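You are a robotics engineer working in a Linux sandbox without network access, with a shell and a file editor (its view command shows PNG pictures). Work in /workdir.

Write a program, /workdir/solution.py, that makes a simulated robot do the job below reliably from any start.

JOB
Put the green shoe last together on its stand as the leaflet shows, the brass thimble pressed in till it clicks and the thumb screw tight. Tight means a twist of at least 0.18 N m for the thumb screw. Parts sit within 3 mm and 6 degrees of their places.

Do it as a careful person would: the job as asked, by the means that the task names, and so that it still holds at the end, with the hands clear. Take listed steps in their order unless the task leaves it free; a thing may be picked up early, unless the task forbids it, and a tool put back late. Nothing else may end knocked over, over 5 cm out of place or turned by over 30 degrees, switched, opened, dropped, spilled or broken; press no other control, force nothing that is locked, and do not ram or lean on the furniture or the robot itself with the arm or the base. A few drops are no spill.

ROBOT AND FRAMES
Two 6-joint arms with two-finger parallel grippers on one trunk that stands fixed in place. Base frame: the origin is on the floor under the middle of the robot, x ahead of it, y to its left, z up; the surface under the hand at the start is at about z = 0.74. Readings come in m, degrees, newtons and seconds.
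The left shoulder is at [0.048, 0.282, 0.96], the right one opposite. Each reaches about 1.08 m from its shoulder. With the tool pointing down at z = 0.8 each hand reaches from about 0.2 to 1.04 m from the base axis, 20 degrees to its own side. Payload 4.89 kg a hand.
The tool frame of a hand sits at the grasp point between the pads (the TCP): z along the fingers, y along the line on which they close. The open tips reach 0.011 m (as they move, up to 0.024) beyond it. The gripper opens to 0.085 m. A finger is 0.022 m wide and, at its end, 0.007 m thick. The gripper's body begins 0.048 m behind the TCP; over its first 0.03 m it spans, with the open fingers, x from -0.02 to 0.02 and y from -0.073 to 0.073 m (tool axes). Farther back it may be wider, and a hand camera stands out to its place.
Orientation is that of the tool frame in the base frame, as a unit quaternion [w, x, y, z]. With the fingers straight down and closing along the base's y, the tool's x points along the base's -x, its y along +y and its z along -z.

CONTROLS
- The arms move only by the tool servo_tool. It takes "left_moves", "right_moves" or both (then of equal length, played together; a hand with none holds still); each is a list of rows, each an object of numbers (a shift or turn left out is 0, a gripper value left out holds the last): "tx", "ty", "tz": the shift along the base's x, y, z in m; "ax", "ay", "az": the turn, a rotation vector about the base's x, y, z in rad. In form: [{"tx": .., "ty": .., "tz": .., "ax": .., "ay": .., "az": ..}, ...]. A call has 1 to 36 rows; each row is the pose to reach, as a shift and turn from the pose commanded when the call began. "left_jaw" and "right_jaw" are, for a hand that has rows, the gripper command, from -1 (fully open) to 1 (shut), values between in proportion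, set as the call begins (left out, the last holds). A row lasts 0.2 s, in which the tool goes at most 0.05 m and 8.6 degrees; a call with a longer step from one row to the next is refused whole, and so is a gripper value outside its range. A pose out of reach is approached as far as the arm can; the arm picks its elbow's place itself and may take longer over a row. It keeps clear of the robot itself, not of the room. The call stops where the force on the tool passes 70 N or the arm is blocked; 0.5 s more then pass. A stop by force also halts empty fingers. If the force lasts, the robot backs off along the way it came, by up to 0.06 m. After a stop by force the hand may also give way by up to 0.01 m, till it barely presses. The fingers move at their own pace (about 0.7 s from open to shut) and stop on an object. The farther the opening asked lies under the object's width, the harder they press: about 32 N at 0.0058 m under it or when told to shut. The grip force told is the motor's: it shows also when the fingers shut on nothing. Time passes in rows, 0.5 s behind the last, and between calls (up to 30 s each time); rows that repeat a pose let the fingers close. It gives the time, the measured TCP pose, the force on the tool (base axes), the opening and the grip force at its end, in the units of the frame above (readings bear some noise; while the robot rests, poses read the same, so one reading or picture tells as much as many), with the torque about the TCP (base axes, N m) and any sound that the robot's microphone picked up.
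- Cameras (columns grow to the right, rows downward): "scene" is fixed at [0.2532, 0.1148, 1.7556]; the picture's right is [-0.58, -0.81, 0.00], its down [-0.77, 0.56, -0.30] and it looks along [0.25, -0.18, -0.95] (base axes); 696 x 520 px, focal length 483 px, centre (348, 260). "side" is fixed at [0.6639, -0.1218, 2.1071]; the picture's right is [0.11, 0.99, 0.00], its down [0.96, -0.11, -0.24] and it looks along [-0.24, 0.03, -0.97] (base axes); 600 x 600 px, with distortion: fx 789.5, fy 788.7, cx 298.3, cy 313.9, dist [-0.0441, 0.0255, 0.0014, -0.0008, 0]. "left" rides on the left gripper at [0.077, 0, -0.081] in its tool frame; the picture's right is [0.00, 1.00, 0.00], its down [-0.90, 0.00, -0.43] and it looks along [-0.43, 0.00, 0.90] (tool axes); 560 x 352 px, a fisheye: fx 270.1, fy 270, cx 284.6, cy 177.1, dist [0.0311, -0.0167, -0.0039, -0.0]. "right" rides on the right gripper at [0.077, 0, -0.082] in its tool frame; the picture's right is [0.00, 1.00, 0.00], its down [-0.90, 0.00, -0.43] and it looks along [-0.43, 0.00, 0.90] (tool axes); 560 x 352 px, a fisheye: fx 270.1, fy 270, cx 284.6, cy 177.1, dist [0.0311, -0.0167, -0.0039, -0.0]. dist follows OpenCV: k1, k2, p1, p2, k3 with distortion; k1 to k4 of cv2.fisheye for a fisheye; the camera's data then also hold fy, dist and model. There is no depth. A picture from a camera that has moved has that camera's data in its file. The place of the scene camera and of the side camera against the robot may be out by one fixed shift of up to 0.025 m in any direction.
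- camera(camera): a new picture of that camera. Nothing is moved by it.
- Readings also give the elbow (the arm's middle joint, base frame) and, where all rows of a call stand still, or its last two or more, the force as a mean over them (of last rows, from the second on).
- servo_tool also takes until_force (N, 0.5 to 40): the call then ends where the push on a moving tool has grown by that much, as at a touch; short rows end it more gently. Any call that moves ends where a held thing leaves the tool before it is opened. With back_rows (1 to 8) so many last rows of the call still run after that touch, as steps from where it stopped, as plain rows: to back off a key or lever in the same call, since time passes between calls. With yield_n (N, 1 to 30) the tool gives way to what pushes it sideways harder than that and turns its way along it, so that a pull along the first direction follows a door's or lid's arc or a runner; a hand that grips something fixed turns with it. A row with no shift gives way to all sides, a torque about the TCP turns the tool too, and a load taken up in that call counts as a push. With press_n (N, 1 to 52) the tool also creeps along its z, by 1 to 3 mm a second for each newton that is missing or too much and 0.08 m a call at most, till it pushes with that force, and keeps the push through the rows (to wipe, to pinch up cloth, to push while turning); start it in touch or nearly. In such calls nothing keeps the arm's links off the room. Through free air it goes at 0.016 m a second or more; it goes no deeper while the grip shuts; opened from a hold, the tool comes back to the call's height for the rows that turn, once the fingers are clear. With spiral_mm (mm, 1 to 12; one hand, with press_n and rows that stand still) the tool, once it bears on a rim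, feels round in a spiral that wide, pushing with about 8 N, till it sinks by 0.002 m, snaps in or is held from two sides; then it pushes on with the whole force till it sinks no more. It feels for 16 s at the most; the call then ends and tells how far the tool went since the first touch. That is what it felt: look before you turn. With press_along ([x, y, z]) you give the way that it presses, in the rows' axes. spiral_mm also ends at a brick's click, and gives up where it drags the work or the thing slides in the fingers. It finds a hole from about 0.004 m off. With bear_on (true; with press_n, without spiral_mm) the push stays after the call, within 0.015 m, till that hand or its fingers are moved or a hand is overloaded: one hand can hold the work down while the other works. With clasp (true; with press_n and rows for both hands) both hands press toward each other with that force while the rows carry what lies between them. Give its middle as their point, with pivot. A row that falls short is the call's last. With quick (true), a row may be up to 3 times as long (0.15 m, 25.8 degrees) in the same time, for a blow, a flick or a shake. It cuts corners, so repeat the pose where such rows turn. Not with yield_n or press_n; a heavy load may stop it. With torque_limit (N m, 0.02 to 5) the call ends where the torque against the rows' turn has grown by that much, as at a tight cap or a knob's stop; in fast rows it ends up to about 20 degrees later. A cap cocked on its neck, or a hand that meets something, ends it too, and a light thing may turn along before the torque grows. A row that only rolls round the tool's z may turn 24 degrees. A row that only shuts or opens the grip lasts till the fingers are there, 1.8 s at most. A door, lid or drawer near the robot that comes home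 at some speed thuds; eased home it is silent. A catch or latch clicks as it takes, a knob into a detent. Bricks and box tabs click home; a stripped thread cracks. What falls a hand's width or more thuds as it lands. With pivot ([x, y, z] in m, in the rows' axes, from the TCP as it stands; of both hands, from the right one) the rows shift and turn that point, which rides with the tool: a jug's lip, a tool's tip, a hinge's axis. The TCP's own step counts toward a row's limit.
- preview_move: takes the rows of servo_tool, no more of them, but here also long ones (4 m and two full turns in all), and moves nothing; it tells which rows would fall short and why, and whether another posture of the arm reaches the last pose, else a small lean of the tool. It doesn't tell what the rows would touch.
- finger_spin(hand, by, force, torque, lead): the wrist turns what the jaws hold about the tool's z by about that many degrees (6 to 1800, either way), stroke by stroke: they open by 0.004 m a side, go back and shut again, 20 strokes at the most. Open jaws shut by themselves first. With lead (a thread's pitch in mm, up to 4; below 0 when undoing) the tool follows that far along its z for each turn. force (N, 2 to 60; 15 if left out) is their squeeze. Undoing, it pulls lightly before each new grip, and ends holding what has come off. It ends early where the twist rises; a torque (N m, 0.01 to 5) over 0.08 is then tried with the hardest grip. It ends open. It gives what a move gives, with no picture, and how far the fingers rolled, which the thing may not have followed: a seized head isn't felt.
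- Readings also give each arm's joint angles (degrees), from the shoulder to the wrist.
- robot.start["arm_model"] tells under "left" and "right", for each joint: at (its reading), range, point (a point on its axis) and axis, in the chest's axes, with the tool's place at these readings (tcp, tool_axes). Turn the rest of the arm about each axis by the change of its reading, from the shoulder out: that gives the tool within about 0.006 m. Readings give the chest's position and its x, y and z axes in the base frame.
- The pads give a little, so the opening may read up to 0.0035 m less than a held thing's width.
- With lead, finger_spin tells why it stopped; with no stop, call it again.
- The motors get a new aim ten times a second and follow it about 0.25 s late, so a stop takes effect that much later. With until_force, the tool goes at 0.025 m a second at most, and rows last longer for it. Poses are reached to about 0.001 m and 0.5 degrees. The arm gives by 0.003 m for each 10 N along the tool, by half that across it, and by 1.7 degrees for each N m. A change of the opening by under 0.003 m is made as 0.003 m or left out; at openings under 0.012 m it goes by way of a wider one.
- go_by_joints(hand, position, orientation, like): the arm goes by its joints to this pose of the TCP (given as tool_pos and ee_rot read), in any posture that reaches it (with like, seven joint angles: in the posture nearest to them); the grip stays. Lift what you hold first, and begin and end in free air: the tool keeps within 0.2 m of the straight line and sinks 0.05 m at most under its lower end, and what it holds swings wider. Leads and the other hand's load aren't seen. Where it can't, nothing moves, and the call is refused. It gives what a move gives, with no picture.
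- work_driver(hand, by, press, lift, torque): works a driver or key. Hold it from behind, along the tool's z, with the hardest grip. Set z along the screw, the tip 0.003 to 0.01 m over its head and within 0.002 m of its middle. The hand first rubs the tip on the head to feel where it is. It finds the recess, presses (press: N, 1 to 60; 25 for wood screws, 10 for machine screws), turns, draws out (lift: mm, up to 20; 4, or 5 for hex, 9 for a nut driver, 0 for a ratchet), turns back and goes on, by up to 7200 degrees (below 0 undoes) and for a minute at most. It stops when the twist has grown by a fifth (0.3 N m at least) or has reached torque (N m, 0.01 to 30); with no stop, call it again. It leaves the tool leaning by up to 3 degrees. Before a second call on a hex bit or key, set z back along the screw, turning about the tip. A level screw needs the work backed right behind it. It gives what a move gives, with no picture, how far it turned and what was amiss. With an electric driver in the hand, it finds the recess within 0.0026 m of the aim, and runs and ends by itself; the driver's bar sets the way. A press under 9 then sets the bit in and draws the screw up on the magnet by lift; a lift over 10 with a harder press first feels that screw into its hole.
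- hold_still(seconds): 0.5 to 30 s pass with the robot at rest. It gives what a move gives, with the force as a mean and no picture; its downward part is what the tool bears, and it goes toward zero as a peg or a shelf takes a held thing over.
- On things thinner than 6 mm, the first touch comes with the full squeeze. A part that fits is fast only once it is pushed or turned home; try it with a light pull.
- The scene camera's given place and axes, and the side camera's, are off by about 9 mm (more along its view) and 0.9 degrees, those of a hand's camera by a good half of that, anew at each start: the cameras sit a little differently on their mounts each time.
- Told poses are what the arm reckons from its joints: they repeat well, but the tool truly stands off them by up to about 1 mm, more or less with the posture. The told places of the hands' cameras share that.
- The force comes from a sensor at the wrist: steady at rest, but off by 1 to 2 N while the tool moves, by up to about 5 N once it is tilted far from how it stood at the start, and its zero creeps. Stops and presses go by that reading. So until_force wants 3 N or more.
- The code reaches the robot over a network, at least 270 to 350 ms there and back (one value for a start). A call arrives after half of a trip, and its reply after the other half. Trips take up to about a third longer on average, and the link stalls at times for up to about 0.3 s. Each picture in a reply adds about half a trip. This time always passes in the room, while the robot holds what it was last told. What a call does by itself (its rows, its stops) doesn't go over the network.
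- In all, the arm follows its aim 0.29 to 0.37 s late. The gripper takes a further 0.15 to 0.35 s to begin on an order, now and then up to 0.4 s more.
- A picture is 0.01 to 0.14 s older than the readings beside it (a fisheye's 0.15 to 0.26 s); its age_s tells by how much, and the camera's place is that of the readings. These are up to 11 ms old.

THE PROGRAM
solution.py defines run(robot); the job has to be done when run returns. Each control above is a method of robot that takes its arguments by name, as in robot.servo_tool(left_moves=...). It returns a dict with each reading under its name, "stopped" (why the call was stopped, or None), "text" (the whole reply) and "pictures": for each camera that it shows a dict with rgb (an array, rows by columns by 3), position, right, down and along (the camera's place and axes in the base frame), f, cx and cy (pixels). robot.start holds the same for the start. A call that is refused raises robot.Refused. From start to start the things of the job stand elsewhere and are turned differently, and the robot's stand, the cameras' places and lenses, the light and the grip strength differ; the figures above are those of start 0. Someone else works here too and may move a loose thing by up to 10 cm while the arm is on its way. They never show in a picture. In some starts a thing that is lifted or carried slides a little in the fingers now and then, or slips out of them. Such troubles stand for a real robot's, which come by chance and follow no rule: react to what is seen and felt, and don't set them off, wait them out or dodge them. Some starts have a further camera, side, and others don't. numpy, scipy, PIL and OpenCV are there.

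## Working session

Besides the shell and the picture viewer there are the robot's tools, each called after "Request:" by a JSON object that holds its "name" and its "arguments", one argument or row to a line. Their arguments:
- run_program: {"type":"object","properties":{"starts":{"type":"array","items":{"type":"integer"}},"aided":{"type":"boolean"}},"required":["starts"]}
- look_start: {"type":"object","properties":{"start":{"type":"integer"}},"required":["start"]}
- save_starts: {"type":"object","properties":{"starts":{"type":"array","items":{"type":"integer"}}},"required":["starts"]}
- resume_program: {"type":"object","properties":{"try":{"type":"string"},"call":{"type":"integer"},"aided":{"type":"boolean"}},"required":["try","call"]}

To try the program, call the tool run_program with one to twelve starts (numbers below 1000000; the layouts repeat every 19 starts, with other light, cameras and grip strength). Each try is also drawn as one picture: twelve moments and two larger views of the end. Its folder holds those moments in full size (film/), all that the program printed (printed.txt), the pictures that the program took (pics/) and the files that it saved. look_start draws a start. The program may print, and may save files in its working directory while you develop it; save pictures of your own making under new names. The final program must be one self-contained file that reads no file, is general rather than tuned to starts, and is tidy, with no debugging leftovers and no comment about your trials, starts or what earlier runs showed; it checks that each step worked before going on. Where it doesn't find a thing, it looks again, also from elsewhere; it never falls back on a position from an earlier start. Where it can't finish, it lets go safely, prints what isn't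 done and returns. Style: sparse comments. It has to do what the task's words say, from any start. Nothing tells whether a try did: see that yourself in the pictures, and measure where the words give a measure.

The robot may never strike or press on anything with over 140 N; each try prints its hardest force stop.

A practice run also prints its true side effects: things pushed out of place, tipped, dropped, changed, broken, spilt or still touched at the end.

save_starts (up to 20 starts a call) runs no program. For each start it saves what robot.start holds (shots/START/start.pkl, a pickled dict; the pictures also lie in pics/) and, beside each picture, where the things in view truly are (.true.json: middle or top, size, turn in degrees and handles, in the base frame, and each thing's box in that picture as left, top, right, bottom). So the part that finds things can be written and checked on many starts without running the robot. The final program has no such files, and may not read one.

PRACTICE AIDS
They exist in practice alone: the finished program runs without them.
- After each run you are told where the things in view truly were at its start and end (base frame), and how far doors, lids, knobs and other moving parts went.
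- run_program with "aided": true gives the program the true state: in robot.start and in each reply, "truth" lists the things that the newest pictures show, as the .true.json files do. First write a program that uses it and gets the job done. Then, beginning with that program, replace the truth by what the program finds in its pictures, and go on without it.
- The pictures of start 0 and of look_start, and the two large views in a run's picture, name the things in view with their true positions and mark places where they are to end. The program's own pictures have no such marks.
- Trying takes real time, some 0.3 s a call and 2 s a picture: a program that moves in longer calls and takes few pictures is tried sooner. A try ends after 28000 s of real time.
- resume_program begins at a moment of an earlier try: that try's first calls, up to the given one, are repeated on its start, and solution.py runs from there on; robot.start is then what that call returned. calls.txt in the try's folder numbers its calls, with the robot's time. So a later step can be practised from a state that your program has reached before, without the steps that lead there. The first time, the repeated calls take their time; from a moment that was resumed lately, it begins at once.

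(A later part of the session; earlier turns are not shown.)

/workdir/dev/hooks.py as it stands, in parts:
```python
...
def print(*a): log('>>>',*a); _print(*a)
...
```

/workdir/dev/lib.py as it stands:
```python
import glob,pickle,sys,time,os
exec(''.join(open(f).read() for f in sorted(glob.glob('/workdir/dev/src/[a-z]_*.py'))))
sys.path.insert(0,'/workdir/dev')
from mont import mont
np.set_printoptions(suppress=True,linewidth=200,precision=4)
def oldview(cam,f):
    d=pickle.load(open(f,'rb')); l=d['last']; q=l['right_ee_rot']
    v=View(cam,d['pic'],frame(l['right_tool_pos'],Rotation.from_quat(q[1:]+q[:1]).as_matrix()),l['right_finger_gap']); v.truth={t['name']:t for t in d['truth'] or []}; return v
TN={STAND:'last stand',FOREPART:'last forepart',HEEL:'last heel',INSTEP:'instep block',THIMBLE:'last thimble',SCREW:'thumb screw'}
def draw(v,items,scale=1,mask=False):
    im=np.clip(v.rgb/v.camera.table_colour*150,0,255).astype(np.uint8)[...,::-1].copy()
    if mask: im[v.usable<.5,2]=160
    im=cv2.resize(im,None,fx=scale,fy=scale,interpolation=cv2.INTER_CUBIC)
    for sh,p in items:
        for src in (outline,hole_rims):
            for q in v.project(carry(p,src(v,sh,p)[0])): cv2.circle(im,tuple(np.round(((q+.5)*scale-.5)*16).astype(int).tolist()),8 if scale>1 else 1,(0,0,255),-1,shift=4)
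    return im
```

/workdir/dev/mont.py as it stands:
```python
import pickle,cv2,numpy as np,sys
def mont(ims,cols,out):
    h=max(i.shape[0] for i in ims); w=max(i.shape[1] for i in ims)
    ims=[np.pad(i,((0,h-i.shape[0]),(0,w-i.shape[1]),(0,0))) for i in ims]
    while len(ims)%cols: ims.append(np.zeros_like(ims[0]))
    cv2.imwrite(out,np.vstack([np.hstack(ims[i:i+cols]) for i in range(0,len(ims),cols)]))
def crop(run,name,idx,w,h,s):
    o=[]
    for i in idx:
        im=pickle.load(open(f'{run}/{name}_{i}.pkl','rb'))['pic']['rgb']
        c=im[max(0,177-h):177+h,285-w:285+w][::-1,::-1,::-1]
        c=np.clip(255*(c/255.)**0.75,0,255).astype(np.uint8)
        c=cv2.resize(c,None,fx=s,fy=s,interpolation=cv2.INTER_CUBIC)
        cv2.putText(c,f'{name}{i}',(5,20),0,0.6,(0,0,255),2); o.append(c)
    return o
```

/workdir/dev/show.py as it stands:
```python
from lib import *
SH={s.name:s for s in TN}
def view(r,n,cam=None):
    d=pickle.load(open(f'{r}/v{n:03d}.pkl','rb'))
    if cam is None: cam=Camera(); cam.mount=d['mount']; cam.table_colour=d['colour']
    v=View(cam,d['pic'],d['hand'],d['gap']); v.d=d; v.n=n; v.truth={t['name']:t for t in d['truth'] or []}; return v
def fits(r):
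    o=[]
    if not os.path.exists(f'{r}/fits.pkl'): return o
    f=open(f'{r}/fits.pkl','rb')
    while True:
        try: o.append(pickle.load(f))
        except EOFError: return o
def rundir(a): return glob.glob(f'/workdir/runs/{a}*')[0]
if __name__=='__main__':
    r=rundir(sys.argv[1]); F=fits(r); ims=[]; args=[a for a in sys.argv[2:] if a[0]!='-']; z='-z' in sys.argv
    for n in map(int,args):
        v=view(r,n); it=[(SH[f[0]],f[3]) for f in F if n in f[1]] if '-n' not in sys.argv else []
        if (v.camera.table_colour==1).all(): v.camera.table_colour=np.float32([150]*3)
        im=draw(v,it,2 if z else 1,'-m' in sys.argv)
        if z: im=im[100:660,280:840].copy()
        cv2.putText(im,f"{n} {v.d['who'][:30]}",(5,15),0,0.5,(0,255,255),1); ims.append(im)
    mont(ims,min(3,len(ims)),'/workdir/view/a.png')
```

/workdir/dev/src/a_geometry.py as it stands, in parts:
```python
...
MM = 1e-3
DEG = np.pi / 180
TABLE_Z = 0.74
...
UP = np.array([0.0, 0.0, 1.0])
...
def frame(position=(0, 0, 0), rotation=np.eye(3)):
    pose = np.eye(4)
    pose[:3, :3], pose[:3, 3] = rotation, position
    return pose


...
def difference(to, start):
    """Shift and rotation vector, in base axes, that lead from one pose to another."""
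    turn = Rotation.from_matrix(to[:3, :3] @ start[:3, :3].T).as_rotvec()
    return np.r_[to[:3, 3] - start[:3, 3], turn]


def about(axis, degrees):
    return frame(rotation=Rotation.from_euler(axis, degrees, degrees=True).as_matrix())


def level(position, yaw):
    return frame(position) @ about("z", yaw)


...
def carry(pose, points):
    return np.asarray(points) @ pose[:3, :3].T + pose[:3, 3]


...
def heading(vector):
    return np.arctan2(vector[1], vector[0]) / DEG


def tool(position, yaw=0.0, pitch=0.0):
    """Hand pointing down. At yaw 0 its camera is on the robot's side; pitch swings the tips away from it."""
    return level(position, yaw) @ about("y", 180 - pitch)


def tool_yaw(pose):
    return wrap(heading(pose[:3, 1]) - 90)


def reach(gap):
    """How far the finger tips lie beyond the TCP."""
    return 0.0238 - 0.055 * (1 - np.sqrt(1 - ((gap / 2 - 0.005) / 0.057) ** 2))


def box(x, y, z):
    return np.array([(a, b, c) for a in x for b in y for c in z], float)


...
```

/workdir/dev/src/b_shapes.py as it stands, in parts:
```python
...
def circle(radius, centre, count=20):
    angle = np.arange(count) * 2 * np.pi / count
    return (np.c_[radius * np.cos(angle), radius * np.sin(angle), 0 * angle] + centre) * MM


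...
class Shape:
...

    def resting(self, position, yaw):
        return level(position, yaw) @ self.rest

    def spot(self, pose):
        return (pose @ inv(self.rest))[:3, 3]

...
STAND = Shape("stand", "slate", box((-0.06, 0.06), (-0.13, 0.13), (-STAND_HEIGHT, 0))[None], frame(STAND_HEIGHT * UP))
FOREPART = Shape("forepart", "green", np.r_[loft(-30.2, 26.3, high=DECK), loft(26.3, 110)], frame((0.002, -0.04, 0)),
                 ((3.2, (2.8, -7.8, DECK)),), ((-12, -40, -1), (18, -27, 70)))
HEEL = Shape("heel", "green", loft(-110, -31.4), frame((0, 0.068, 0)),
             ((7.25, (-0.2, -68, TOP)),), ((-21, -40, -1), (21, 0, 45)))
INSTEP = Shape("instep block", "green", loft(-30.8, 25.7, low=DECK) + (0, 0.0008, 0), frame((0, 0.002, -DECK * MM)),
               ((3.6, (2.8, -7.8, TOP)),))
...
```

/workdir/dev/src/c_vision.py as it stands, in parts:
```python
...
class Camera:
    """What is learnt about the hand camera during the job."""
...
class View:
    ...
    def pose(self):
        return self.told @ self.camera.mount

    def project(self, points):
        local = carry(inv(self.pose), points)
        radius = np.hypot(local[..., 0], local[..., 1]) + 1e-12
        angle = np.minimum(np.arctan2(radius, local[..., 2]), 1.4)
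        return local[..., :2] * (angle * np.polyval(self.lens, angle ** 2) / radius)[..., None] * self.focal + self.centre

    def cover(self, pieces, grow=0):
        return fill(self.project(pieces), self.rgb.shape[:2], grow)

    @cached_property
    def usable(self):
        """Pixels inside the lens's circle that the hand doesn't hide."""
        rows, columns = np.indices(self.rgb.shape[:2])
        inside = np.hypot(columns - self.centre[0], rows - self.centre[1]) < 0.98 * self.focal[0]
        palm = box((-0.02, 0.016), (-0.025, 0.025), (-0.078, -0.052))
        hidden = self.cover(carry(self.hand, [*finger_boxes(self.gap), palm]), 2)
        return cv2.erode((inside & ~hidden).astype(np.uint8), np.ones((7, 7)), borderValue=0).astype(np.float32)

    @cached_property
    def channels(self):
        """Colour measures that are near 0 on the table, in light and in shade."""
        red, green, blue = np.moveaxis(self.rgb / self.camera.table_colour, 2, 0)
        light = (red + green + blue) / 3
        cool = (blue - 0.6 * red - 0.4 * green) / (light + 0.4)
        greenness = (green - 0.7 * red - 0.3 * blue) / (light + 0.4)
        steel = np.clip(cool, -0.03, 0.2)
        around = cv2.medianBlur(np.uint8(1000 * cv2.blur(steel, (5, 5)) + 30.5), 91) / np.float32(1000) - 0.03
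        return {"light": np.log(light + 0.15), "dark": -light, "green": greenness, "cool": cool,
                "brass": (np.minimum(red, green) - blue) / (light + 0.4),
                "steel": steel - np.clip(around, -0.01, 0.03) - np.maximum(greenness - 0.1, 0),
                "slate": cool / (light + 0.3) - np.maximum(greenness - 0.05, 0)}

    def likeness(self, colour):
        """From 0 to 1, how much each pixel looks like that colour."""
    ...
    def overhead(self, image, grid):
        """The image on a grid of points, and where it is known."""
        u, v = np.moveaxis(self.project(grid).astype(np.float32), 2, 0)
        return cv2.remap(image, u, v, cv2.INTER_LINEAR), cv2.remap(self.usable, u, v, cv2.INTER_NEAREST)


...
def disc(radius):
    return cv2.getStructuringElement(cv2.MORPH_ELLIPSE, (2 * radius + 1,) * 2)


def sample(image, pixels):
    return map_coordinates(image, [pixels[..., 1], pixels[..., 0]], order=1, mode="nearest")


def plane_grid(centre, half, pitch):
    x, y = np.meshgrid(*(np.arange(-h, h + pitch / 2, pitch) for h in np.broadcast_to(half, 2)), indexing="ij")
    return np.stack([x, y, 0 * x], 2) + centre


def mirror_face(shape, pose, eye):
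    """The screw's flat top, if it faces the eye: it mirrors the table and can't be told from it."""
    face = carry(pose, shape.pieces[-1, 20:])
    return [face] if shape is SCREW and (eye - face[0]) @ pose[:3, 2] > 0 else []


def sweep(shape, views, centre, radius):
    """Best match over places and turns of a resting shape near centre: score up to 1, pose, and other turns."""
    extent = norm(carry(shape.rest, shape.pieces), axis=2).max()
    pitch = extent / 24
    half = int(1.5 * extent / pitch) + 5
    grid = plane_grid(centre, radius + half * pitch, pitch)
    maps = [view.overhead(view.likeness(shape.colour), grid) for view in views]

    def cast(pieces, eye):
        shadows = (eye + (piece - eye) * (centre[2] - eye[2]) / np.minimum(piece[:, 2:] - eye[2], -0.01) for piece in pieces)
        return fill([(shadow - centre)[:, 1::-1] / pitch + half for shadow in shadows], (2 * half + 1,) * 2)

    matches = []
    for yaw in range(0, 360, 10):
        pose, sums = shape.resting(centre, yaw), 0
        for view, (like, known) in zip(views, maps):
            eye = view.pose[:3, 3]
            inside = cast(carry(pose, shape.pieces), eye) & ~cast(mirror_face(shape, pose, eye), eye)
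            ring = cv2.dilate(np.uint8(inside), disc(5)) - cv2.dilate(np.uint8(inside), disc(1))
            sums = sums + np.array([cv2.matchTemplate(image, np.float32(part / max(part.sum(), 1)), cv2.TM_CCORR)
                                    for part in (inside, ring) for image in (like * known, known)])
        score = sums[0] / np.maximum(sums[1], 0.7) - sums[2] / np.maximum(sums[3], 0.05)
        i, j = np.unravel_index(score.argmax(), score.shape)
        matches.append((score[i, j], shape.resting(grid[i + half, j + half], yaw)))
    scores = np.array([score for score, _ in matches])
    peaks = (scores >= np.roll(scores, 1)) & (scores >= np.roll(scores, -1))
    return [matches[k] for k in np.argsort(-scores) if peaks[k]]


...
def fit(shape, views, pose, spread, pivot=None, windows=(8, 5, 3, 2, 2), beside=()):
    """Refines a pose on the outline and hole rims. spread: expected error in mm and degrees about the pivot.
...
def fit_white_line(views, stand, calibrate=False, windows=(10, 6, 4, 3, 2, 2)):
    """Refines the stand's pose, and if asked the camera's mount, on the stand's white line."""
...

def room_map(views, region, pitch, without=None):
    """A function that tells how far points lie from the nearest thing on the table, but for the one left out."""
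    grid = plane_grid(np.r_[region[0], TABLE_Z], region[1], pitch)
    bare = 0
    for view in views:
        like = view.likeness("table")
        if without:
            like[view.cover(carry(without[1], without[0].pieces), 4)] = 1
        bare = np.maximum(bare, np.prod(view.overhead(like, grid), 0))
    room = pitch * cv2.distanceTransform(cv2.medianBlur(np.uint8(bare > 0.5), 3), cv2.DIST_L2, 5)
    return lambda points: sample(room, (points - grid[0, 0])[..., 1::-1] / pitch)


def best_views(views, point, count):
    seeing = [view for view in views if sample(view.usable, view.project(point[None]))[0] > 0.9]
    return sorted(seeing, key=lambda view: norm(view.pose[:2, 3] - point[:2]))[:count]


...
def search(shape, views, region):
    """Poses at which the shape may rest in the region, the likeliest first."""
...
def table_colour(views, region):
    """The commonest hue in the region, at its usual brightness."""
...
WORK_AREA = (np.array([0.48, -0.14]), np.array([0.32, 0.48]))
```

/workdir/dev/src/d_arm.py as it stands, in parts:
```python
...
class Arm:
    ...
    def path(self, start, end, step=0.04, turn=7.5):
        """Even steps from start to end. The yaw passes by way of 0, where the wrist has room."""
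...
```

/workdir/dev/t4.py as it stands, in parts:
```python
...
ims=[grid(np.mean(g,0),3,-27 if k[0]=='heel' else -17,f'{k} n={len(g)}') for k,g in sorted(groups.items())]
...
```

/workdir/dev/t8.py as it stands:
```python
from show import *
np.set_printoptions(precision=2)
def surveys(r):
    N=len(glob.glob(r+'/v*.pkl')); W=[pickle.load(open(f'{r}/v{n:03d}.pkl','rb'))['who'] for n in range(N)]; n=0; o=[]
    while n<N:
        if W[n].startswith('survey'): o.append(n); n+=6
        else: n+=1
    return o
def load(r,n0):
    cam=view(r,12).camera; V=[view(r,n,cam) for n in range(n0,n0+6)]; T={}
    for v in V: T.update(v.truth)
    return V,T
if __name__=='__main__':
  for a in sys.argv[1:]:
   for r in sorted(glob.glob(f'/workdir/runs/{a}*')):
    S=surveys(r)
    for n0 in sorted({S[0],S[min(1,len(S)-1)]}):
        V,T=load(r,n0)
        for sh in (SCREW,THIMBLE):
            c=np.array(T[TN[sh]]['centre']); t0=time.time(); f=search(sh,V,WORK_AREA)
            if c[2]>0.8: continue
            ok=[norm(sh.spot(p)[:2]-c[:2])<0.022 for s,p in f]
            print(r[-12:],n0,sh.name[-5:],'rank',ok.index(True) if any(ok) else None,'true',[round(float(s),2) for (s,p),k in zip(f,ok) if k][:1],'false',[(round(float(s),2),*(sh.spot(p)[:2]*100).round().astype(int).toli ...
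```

```bash
cd /workdir/dev; python - <<'E'
p='src/c_vision.py'; s=open(p).read()
old=s[s.index("        pose, sums = shape.resting(centre, yaw), 0"):s.index("        i, j = np.unravel_index(score.argmax()")]
new='''        pose, scores = shape.resting(centre, yaw), []
        for view, (like, known) in zip(views, maps):
            eye = view.pose[:3, 3]
            inside = cast(carry(pose, shape.pieces), eye) & ~cast(mirror_face(shape, pose, eye), eye)
            ring = cv2.dilate(np.uint8(inside), disc(5)) - cv2.dilate(np.uint8(inside), disc(1))
            sums = [cv2.matchTemplate(image, np.float32(part / max(part.sum(), 1)), cv2.TM_CCORR)
                    for part in (inside, ring) for image in (like * known, known)]
            scores.append(sums[0] / np.maximum(sums[1], 0.6) - sums[2] / np.maximum(sums[3], 0.05))
        score = 0.7 * np.sort(scores, 0)[(len(views) - 1) // 2] + 0.3 * np.mean(scores, 0)
'''
s=s.replace(old,new)
open(p,'w').write(s)
E
python t8.py 009 014 | grep screw
cat > t10.py <<'E'
from lib import *
for s in range(19,26):
    r=f'/workdir/runs/006_start{s}'; cam=Camera()
    V=[oldview(cam,f'{r}/survey_{i}.pkl') for i in range(6)]
    cam.table_colour=table_colour(V,(np.array([.48,-.2]),np.array([.18,.35])))
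    tr={}; [tr.update(v.truth) for v in V]
    C=[oldview(cam,f'{r}/stand_{i}.pkl') for i in range(6)]; t=tr['last stand']
    S,q=fit_white_line(C+V,STAND.resting([*t['centre'][:2],.74],t['yaw']),True); print(s,f'{q:.2f}',end=' ')
    for sh in TN:
        c=np.array(tr[TN[sh]]['centre']); f=search(sh,V,WORK_AREA); ok=[norm(sh.spot(p)[:2]-c[:2])<0.022 for s,p in f]
        print(sh.name[-5:],[round(float(s),2) for (s,p),k in zip(f,ok) if k][:1],[round(float(s),2) for (s,p),k in zip(f,ok) if not k][:1],end=' ')
    print()
E
python t10.py
```

```text
/009_start19 0 screw rank 0 true [0.53] false [(0.22, 67, -1), (0.2, 60, 27), (0.18, 35, 11)] 4.1s
/009_start19 31 screw rank 0 true [0.57] false [(0.22, 60, 27), (0.18, 67, -1), (0.17, 59, -14)] 3.7s
s/014_start1 0 screw rank 0 true [0.44] false [(0.4, 65, 32), (0.16, 57, -9), (0.14, 57, -1)] 3.4s
s/014_start1 30 screw rank 0 true [0.44] false [(0.4, 65, 32), (0.18, 53, -15), (0.15, 57, -8)] 3.2s
s/014_start2 0 screw rank 0 true [0.49] false [(0.16, 35, 8), (0.13, 65, -1)] 2.1s
s/014_start2 33 screw rank 0 true [0.49] false [(0.14, 64, -1), (0.13, 56, 27)] 2.0s
s/014_start3 0 screw rank 2 true [0.3] false [(0.39, 74, 27), (0.35, 74, -11), (0.27, 74, 32)] 3.1s
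s/014_start3 25 screw rank 0 true [0.44] false [(0.39, 74, 27), (0.31, 74, -11), (0.29, 74, 33)] 3.8s
s/014_start4 0 screw rank None true [] false [(0.25, 61, 27), (0.23, 30, 14), (0.15, 69, -1)] 4.2s
s/014_start4 16 screw rank None true [] false [(0.25, 61, 27), (0.24, 30, 14), (0.16, 69, -1)] 4.0s
19 0.98 stand [0.93] [0.31] epart [0.92] [0.43] heel [0.86] [0.62] block [0.92] [0.62] imble [0.72] [] screw [0.58] [0.22] 
20 0.98 stand [0.91] [0.3] epart [0.93] [0.45] heel [0.86] [0.62] block [0.91] [0.65] imble [0.69] [] screw [0.51] [0.4] 
21 0.95 stand [0.91] [0.23] epart [0.91] [0.56] heel [0.85] [0.66] block [0.89] [0.62] imble [0.58] [] screw [0.5] [0.18] 
22 0.95 stand [0.9] [0.27] epart [0.9] [0.52] heel [0.9] [0.66] block [0.89] [0.53] imble [0.64] [] screw [0.46] [0.32] 
23 0.97 stand [0.92] [0.27] epart [0.93] [0.53] heel [0.88] [0.6] block [0.92] [0.58] imble [0.71] [] screw [0.29] [0.21] 
24 0.97 stand [0.9] [0.35] epart [0.92] [0.56] heel [0.86] [0.62] block [0.9] [0.64] imble [0.68] [] screw [0.5] [0.21] 
25 0.97 stand [0.9] [0.37] epart [0.95] [0.58] heel [0.87] [0.71] block [0.92] [0.55] imble [0.73] [] screw [0.49] [0.25] 
```

```bash
cd /workdir/dev; python - <<'E'
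p='src/c_vision.py'; s=open(p).read()
old=s[s.index("        pose, scores = shape.resting(centre, yaw), []"):s.index("        i, j = np.unravel_index(score.argmax()")]
new='''        pose, sums = shape.resting(centre, yaw), 0
        for view, (like, known) in zip(views, maps):
            eye = view.pose[:3, 3]
            inside = cast(carry(pose, shape.pieces), eye) & ~cast(mirror_face(shape, pose, eye), eye)
            ring = cv2.dilate(np.uint8(inside), disc(5)) - cv2.dilate(np.uint8(inside), disc(1))
            sums = sums + np.array([cv2.matchTemplate(image, np.float32(part / max(part.sum(), 1)), cv2.TM_CCORR)
                                    for part in (inside, ring) for image in (like * known, known)])
        score = sums[0] / np.maximum(sums[1], 0.7) - sums[2] / np.maximum(sums[3], 0.05)
'''
s=s.replace(old,new)
a=s.index('def room_map'); b=s.index('def best_views')
s=s[:a]+'''def bare_table(views, grid, without=None):
    """Where on the grid some view sees the table's top, or the one thing that is left out."""
    bare = 0
    for view in views:
        like = view.likeness("table")
        if without:
            like[view.cover(carry(without[1], without[0].pieces), 4)] = 1
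        bare = np.maximum(bare, np.prod(view.overhead(like, grid), 0))
    return cv2.medianBlur(np.uint8(bare > 0.5), 3)


def on_grid(values, grid):
    """The values as a function of points."""
    pitch = grid[1, 0, 0] - grid[0, 0, 0]
    return lambda points: sample(values, (points - grid[0, 0])[..., 1::-1] / pitch)


def room_map(views, without=None):
    """Distance from points of the table to the nearest thing on it."""
    grid = plane_grid(np.r_[WORK_AREA[0], TABLE_Z], WORK_AREA[1], 0.004)
    return on_grid(0.004 * cv2.distanceTransform(bare_table(views, grid, without), cv2.DIST_L2, 5), grid)


'''+s[b:]
open(p,'w').write(s)
p='src/b_shapes.py'; s=open(p).read()
s=s.replace('''    def resting(self''','''    @cached_property
    def skin(self):
        """Points all over its sides, the most scattered ones first."""
        points = np.linspace(self.pieces[:, :20], self.pieces[:, 20:], 9).reshape(-1, 3)
        chosen, distance = [], norm(points - points.mean(0), axis=1)
        for _ in range(300):
            chosen.append(points[distance.argmax()])
            distance = np.minimum(distance, norm(points - chosen[-1], axis=1))
        return np.array(chosen)

    @cached_property
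    def middle(self):
        return (self.pieces.min((0, 1)) + self.pieces.max((0, 1))) / 2

    def resting(self''')
open(p,'w').write(s)
E
git mv 2>/dev/null; mv src/d_arm.py src/f_arm.py; mv src/e_job.py src/g_job.py
cat > src/d_astray.py <<'E'


# ---------------------------------------------------------------- things that lie anyhow

def unexplained(view, shape, beside):
    """Pixels of the shape's colour that belong to none of the things beside it."""
    fresh = (view.likeness(shape.colour) > 0.5) & (view.usable > 0)
    for other, pose in beside:
        if other.colour == shape.colour:
            fresh &= ~view.cover(carry(pose, other.pieces), 3)
    return cv2.morphologyEx(np.uint8(fresh), cv2.MORPH_OPEN, disc(1))


def stray_points(shape, views, near, spread, beside):
    """Points about near that most views show in the shape's colour, the likeliest first."""
    pitch, size = 0.004, np.ptp(shape.skin, axis=0).min()
    masks, layers = [np.float32(unexplained(view, shape, beside)) for view in views], []
    heights = TABLE_Z + np.arange(0.01, 0.1, 0.008)
    for z in heights:
        grid = plane_grid((*near[:2], z), 2 * spread, pitch)
        like, known = np.sum([view.overhead(mask, grid) for view, mask in zip(views, masks)], 0)
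        layers.append(cv2.GaussianBlur((like / np.maximum(known, 3)) ** 2, (0, 0), size / pitch / 3))
    score = np.max(layers, 0) / (1 + np.sum((grid - near)[..., :2] ** 2, 2) / spread ** 2)
    peaks = np.argwhere((score >= cv2.dilate(score, disc(8))) & (score > 0.003))
    return [np.r_[grid[i, j, :2], heights[np.argmax(layers, 0)[i, j]]] for i, j in sorted(peaks, key=lambda p: -score[tuple(p)])]


def locate_stray(shape, views, centre, beside, hints=()):
    """Finds a shape in any attitude near centre by climbing from many trial poses. Returns the pose and how sure it is."""
    random = np.random.default_rng(0)
    points, clues = shape.skin[:130] - shape.middle, []
    for view in views:
        inside = cv2.morphologyEx(np.uint8(view.likeness(shape.colour) > 0.5), cv2.MORPH_CLOSE, disc(4))
        outside = np.minimum(cv2.distanceTransform(np.uint8((inside == 0) & (view.usable > 0)), cv2.DIST_L2, 3), 15)
        _, blobs = cv2.connectedComponents(unexplained(view, shape, beside))
        pixels = np.argwhere((blobs > 0) & (cv2.erode(inside, disc(1)) == 0))[:, ::-1]
        apart = norm(pixels - view.project(centre), axis=1) * norm(view.pose[:3, 3] - centre) / view.focal[0]
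        labels = blobs[pixels[:, 1], pixels[:, 0]]
        size = norm(points, axis=1).max()
        pixels = pixels[np.isin(labels, labels[apart < 0.9 * size]) & (apart < 1.5 * size)]
        clues.append((view, outside, np.float32(random.permutation(pixels)[:24])))

    def cost(turns, shifts):
        placed = np.einsum("nij,pj->npi", turns.as_matrix(), points) + shifts[:, None]
        total = np.maximum(TABLE_Z - placed[..., 2].min(1), 0) / MM
        for view, outside, marks in clues:
            pixels = np.float32(view.project(placed))
            total += 3 * cv2.remap(outside, pixels[..., 0], pixels[..., 1], cv2.INTER_LINEAR).mean(1)
            squares = (marks ** 2).sum(1) - 2 * pixels @ marks.T + (pixels ** 2).sum(2)[..., None]
            total += np.sqrt(squares.min(1).clip(4, 400)).sum(1) / 24
        return total

    turns = Rotation.from_quat(random.normal(size=(900, 4)))
    shifts = np.tile(centre, (900, 1))
    for count, rounds, shake in ((900, 8, 8), (300, 14, 5), (100, 25, 3), (40, 40, 1.5)):
        costs = cost(turns, shifts)
        best = np.argsort(costs)[:count]
        turns, shifts, costs = turns[best], shifts[best], costs[best]
        for _ in range(rounds):
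            step = random.normal(size=(count, 6)) * shake * np.repeat([0.7 * MM, 1.6 * DEG], 3)
            trial = cost(Rotation.from_rotvec(step[:, 3:]) * turns, shifts + step[:, :3])
            step[trial >= costs] = 0
            turns, shifts, costs = Rotation.from_rotvec(step[:, 3:]) * turns, shifts + step[:, :3], np.minimum(costs, trial)

    starts = list(hints)
    for k in np.argsort(costs):
        pose = frame(shifts[k], turns[k].as_matrix()) @ frame(-shape.middle)
        if len(starts) < 8 and all(norm(difference(pose, other)[3:]) > 15 * DEG for other in starts):
            starts.append(pose)
    fits = [fit(shape, views, pose, (4, 4, 4, 8, 8, 8), None, (8, 6, 4, 3, 2, 2), beside) for pose in starts]
    costs = cost(Rotation.from_matrix([pose[:3, :3] for pose, _ in fits]), np.array([carry(pose, shape.middle) for pose, _ in fits]))
    return fits[np.argmax([share - 0.03 * loss for (_, share), loss in zip(fits, costs)])]
E
cat > src/e_grasp.py <<'E'


# ---------------------------------------------------------------- grasps that put a thing right

STAND_PINS = np.array([(-36.5, 13, 16), (42.5, 13, 16), (-38, 97, 16), (24, 97, 16)]) * MM
# Lines along which a green part can be pinched: a point in mm and an axis.
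PINCHES = {FOREPART: [((4, -14, 18), 0)],
           HEEL: [((0, -64, 22), 0), ((0, -70, 47), 1), ((0, -62, 30), 2)],
           INSTEP: [((4, -12, 41), 0), ((3, -2, 39), 1)]}
WRIST = np.array([0, 0, -0.242])


def hand_points(gap):
    """Points on the fingers, the gripper's body, its camera and the wrist."""
    tip, side = reach(gap), gap / 2
    half = np.r_[box(np.linspace(-0.011, 0.011, 5), (side, side + 0.008), (tip, tip - 0.009)),
                 box((-0.011, 0, 0.011), (side, side + 0.016), (tip - 0.02, tip - 0.03)),
                 box((-0.02, 0, 0.02), (side + 0.002, side + 0.03), (tip - 0.04,)),
                 box((-0.02, 0.02), (0.02, 0.045 + 0.66 * side), (-0.05, -0.075)),
                 box((-0.04, 0.04), (0.01, 0.05), (-0.09, -0.14, -0.2)),
                 box((0.06, 0.1), (0.025,), (-0.075, -0.11))]
    return np.r_[half, half * (1, -1, 1)]


def wrist_is_clear(hand):
    """The room's wall is on the right: the wrist may lean that way only while it is far from it."""
    return carry(hand, WRIST)[1] > min(hand[1, 3] - 0.01, -0.39)


def height_map(shape, pose, views, stand, beside):
    """Height of whatever surrounds the shape; unknown things count as tall as the parts block, unless it lies on them."""
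    pitch, low = 0.0015, carry(pose, shape.skin)[:, 2].min()
    grid = plane_grid((*carry(pose, shape.middle)[:2], TABLE_Z), 0.2, pitch)
    slab = np.abs(carry(inv(stand), grid)[..., :2]) - (0.06, 0.13)
    aloft = low > TABLE_Z + 0.008 and slab[len(grid) // 2, len(grid) // 2].max() > 0
    heights = np.where(bare_table(views, grid, (shape, pose)) | (slab.max(2) < 0.008), TABLE_Z, low if aloft else 0.785)
    heights[slab.max(2) < 0] = stand[2, 3]
    bumps = [(carry(stand, STAND_PINS), 0.005), *((carry(place, other.skin), 0.003) for other, place in beside)]
    for points, radius in bumps:
        for point in points:
            near = np.abs(grid - point)[..., :2].max(2) < radius
            heights[near] = np.maximum(heights[near], point[2])
    return [on_grid(cv2.dilate(np.float32(heights), disc(margin)), grid) for margin in (0, 2, 5)]


def pinches(shape, pose):
    """Point, closing direction and drawback of each way to pinch the shape."""
    if shape in PINCHES:
        return [(carry(pose, np.array(point) * MM), pose[:3, axis], 4 * axis) for point, axis in PINCHES[shape]]
    head, yaw = carry(pose, shape.pieces[-1].mean(0)), heading(pose[:3, 2])
    ways = [(head, turn, abs(turn) / 4) for turn in (0, -20, 20, -40, 40)]
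    ways += [(carry(pose, -0.015 * UP), 0, 12), (carry(pose, shape.middle), 90, 15)]
    return [(point, about("z", yaw + turn)[:3, 1], drawback) for point, turn, drawback in ways]


class Laying:
    """The attitudes in which the hand can put things down in a lane."""

    def __init__(self, lane):
        self.lane, hands = lane, []
        for yaw, pitch, roll in box(range(-135, 136, 15), range(-55, 41, 5), range(-30, 31, 10)):
            hand = tool(lane[:3, 3], yaw, pitch) @ about("x", roll)
            lean = -hand[:3, 2] @ lane[:3, :3]
            if lean[2] > np.cos(15 * DEG) or lean[2] > 0.55 and abs(heading(lean)) < 35:
                hands.append(hand[:3, :3])
        self.hands = np.array(hands)
        self.tilts = np.arccos(np.clip(-self.hands[:, 2, 2], -1, 1)) / DEG

    def best(self, shape, grip, gap):
        """The hand pose that lays the held shape most nearly as it should lie, and its drawback."""
        wanted = (self.lane @ shape.rest)[:3, 2]
        astray = np.arccos(np.clip(wanted @ self.hands @ grip[:3, 2], -1, 1)) / DEG
        low = (self.hands[:, 2] @ carry(grip, shape.skin[:80]).T).min(1)
        fall = np.maximum(low + 0.001 - (self.hands[:, 2] @ hand_points(gap).T).min(1), 0)
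        drawback = astray + 0.2 * self.tilts + 3 * fall / MM
        k = drawback.argmin()
        spot = carry(self.lane, (0.03 * (shape in PINCHES), 0, 0)) - self.hands[k] @ carry(grip, shape.middle)
        return frame((*spot[:2], TABLE_Z - low[k] + fall[k]), self.hands[k]), drawback[k]


def grasps(shape, pose, heights, laying, leaflet_x):
    """Hand poses, with the shape's width in them, from which it can best be laid as it should lie."""
    skin, found = carry(pose, shape.skin), []
    for point, axis, drawback in pinches(shape, pose):
        if abs(axis[2]) > 0.65:
            continue
        for sign, pitch, depth, shift in box((1, -1), range(-45, 46, 15), (0.004, 0.007, 0.01), (0, -0.007, 0.007)):
            tips = (level(point, heading(sign * axis) - 90) @ about("x", np.arcsin(sign * axis[2]) / DEG)
                    @ about("y", 180 - pitch) @ frame((shift, 0, depth)))
            local = carry(inv(tips), skin)
            across = local[(np.abs(local[:, 0]) < 0.013) & (local[:, 2] < 0.002), 1]
            width = np.ptp(across)
            if width > 0.08 or local[np.abs(local[:, 0]) < 0.022, 2].min() < -0.044 - reach(width):
                continue
            hand = tips @ frame((0, across.min() + width / 2, -reach(width)))
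            if abs(tool_yaw(hand)) > 135 or not wrist_is_clear(hand):
                continue
            points = carry(hand, np.r_[hand_points(width), hand_points(min(width + 0.011, 0.085))])
            hits = np.array([np.maximum(height(points) + 0.001 - points[:, 2], 0) for height in heights]) / MM
            crowded = np.dot((20, 3, 1), np.sqrt(hits.clip(0, 10).sum(1)))
            crowded += np.maximum(points[:, 0] - 0.45 * (points[:, 2] - TABLE_Z) - leaflet_x, 0).max() / MM
            tilt = np.arccos(np.clip(-hand[2, 2], -1, 1)) / DEG
            found.append((drawback + crowded + 0.3 * tilt + (abs(shift) - depth) / MM, hand, width))
    found = [(cost + laying.best(shape, inv(hand) @ pose, width)[1], hand, width) for cost, hand, width in found]
    return [(hand, width) for _, hand, width in sorted(found, key=lambda f: f[0])]
E
cat > t11.py <<'E'
from show import *
from t4 import rect,grid
E
python - <<'E'
import sys; sys.path.insert(0,'/workdir/dev')
from show import *
r=rundir('014_start3'); ims=[]
for n in (6,8,9,10):
    v=view(r,n); v.camera.mount=view(r,12).d['mount']; S=view(r,12).d['stand']
    g=plane_grid((0,0.05,0.014),(0.06,0.07),0.0003); u=v.project(carry(S,g)).astype(np.float32)
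    im=cv2.remap(v.rgb[...,::-1].copy(),u[...,0],u[...,1],cv2.INTER_CUBIC)
    for p in STAND_PINS: cv2.circle(im,(int((p[1]+0.02)/0.0003),int((p[0]+0.06)/0.0003)),16,(0,0,255),1)
    ims.append(im)
mont(ims,4,'/workdir/view/a.png')
E
```

```text
(no output)
```

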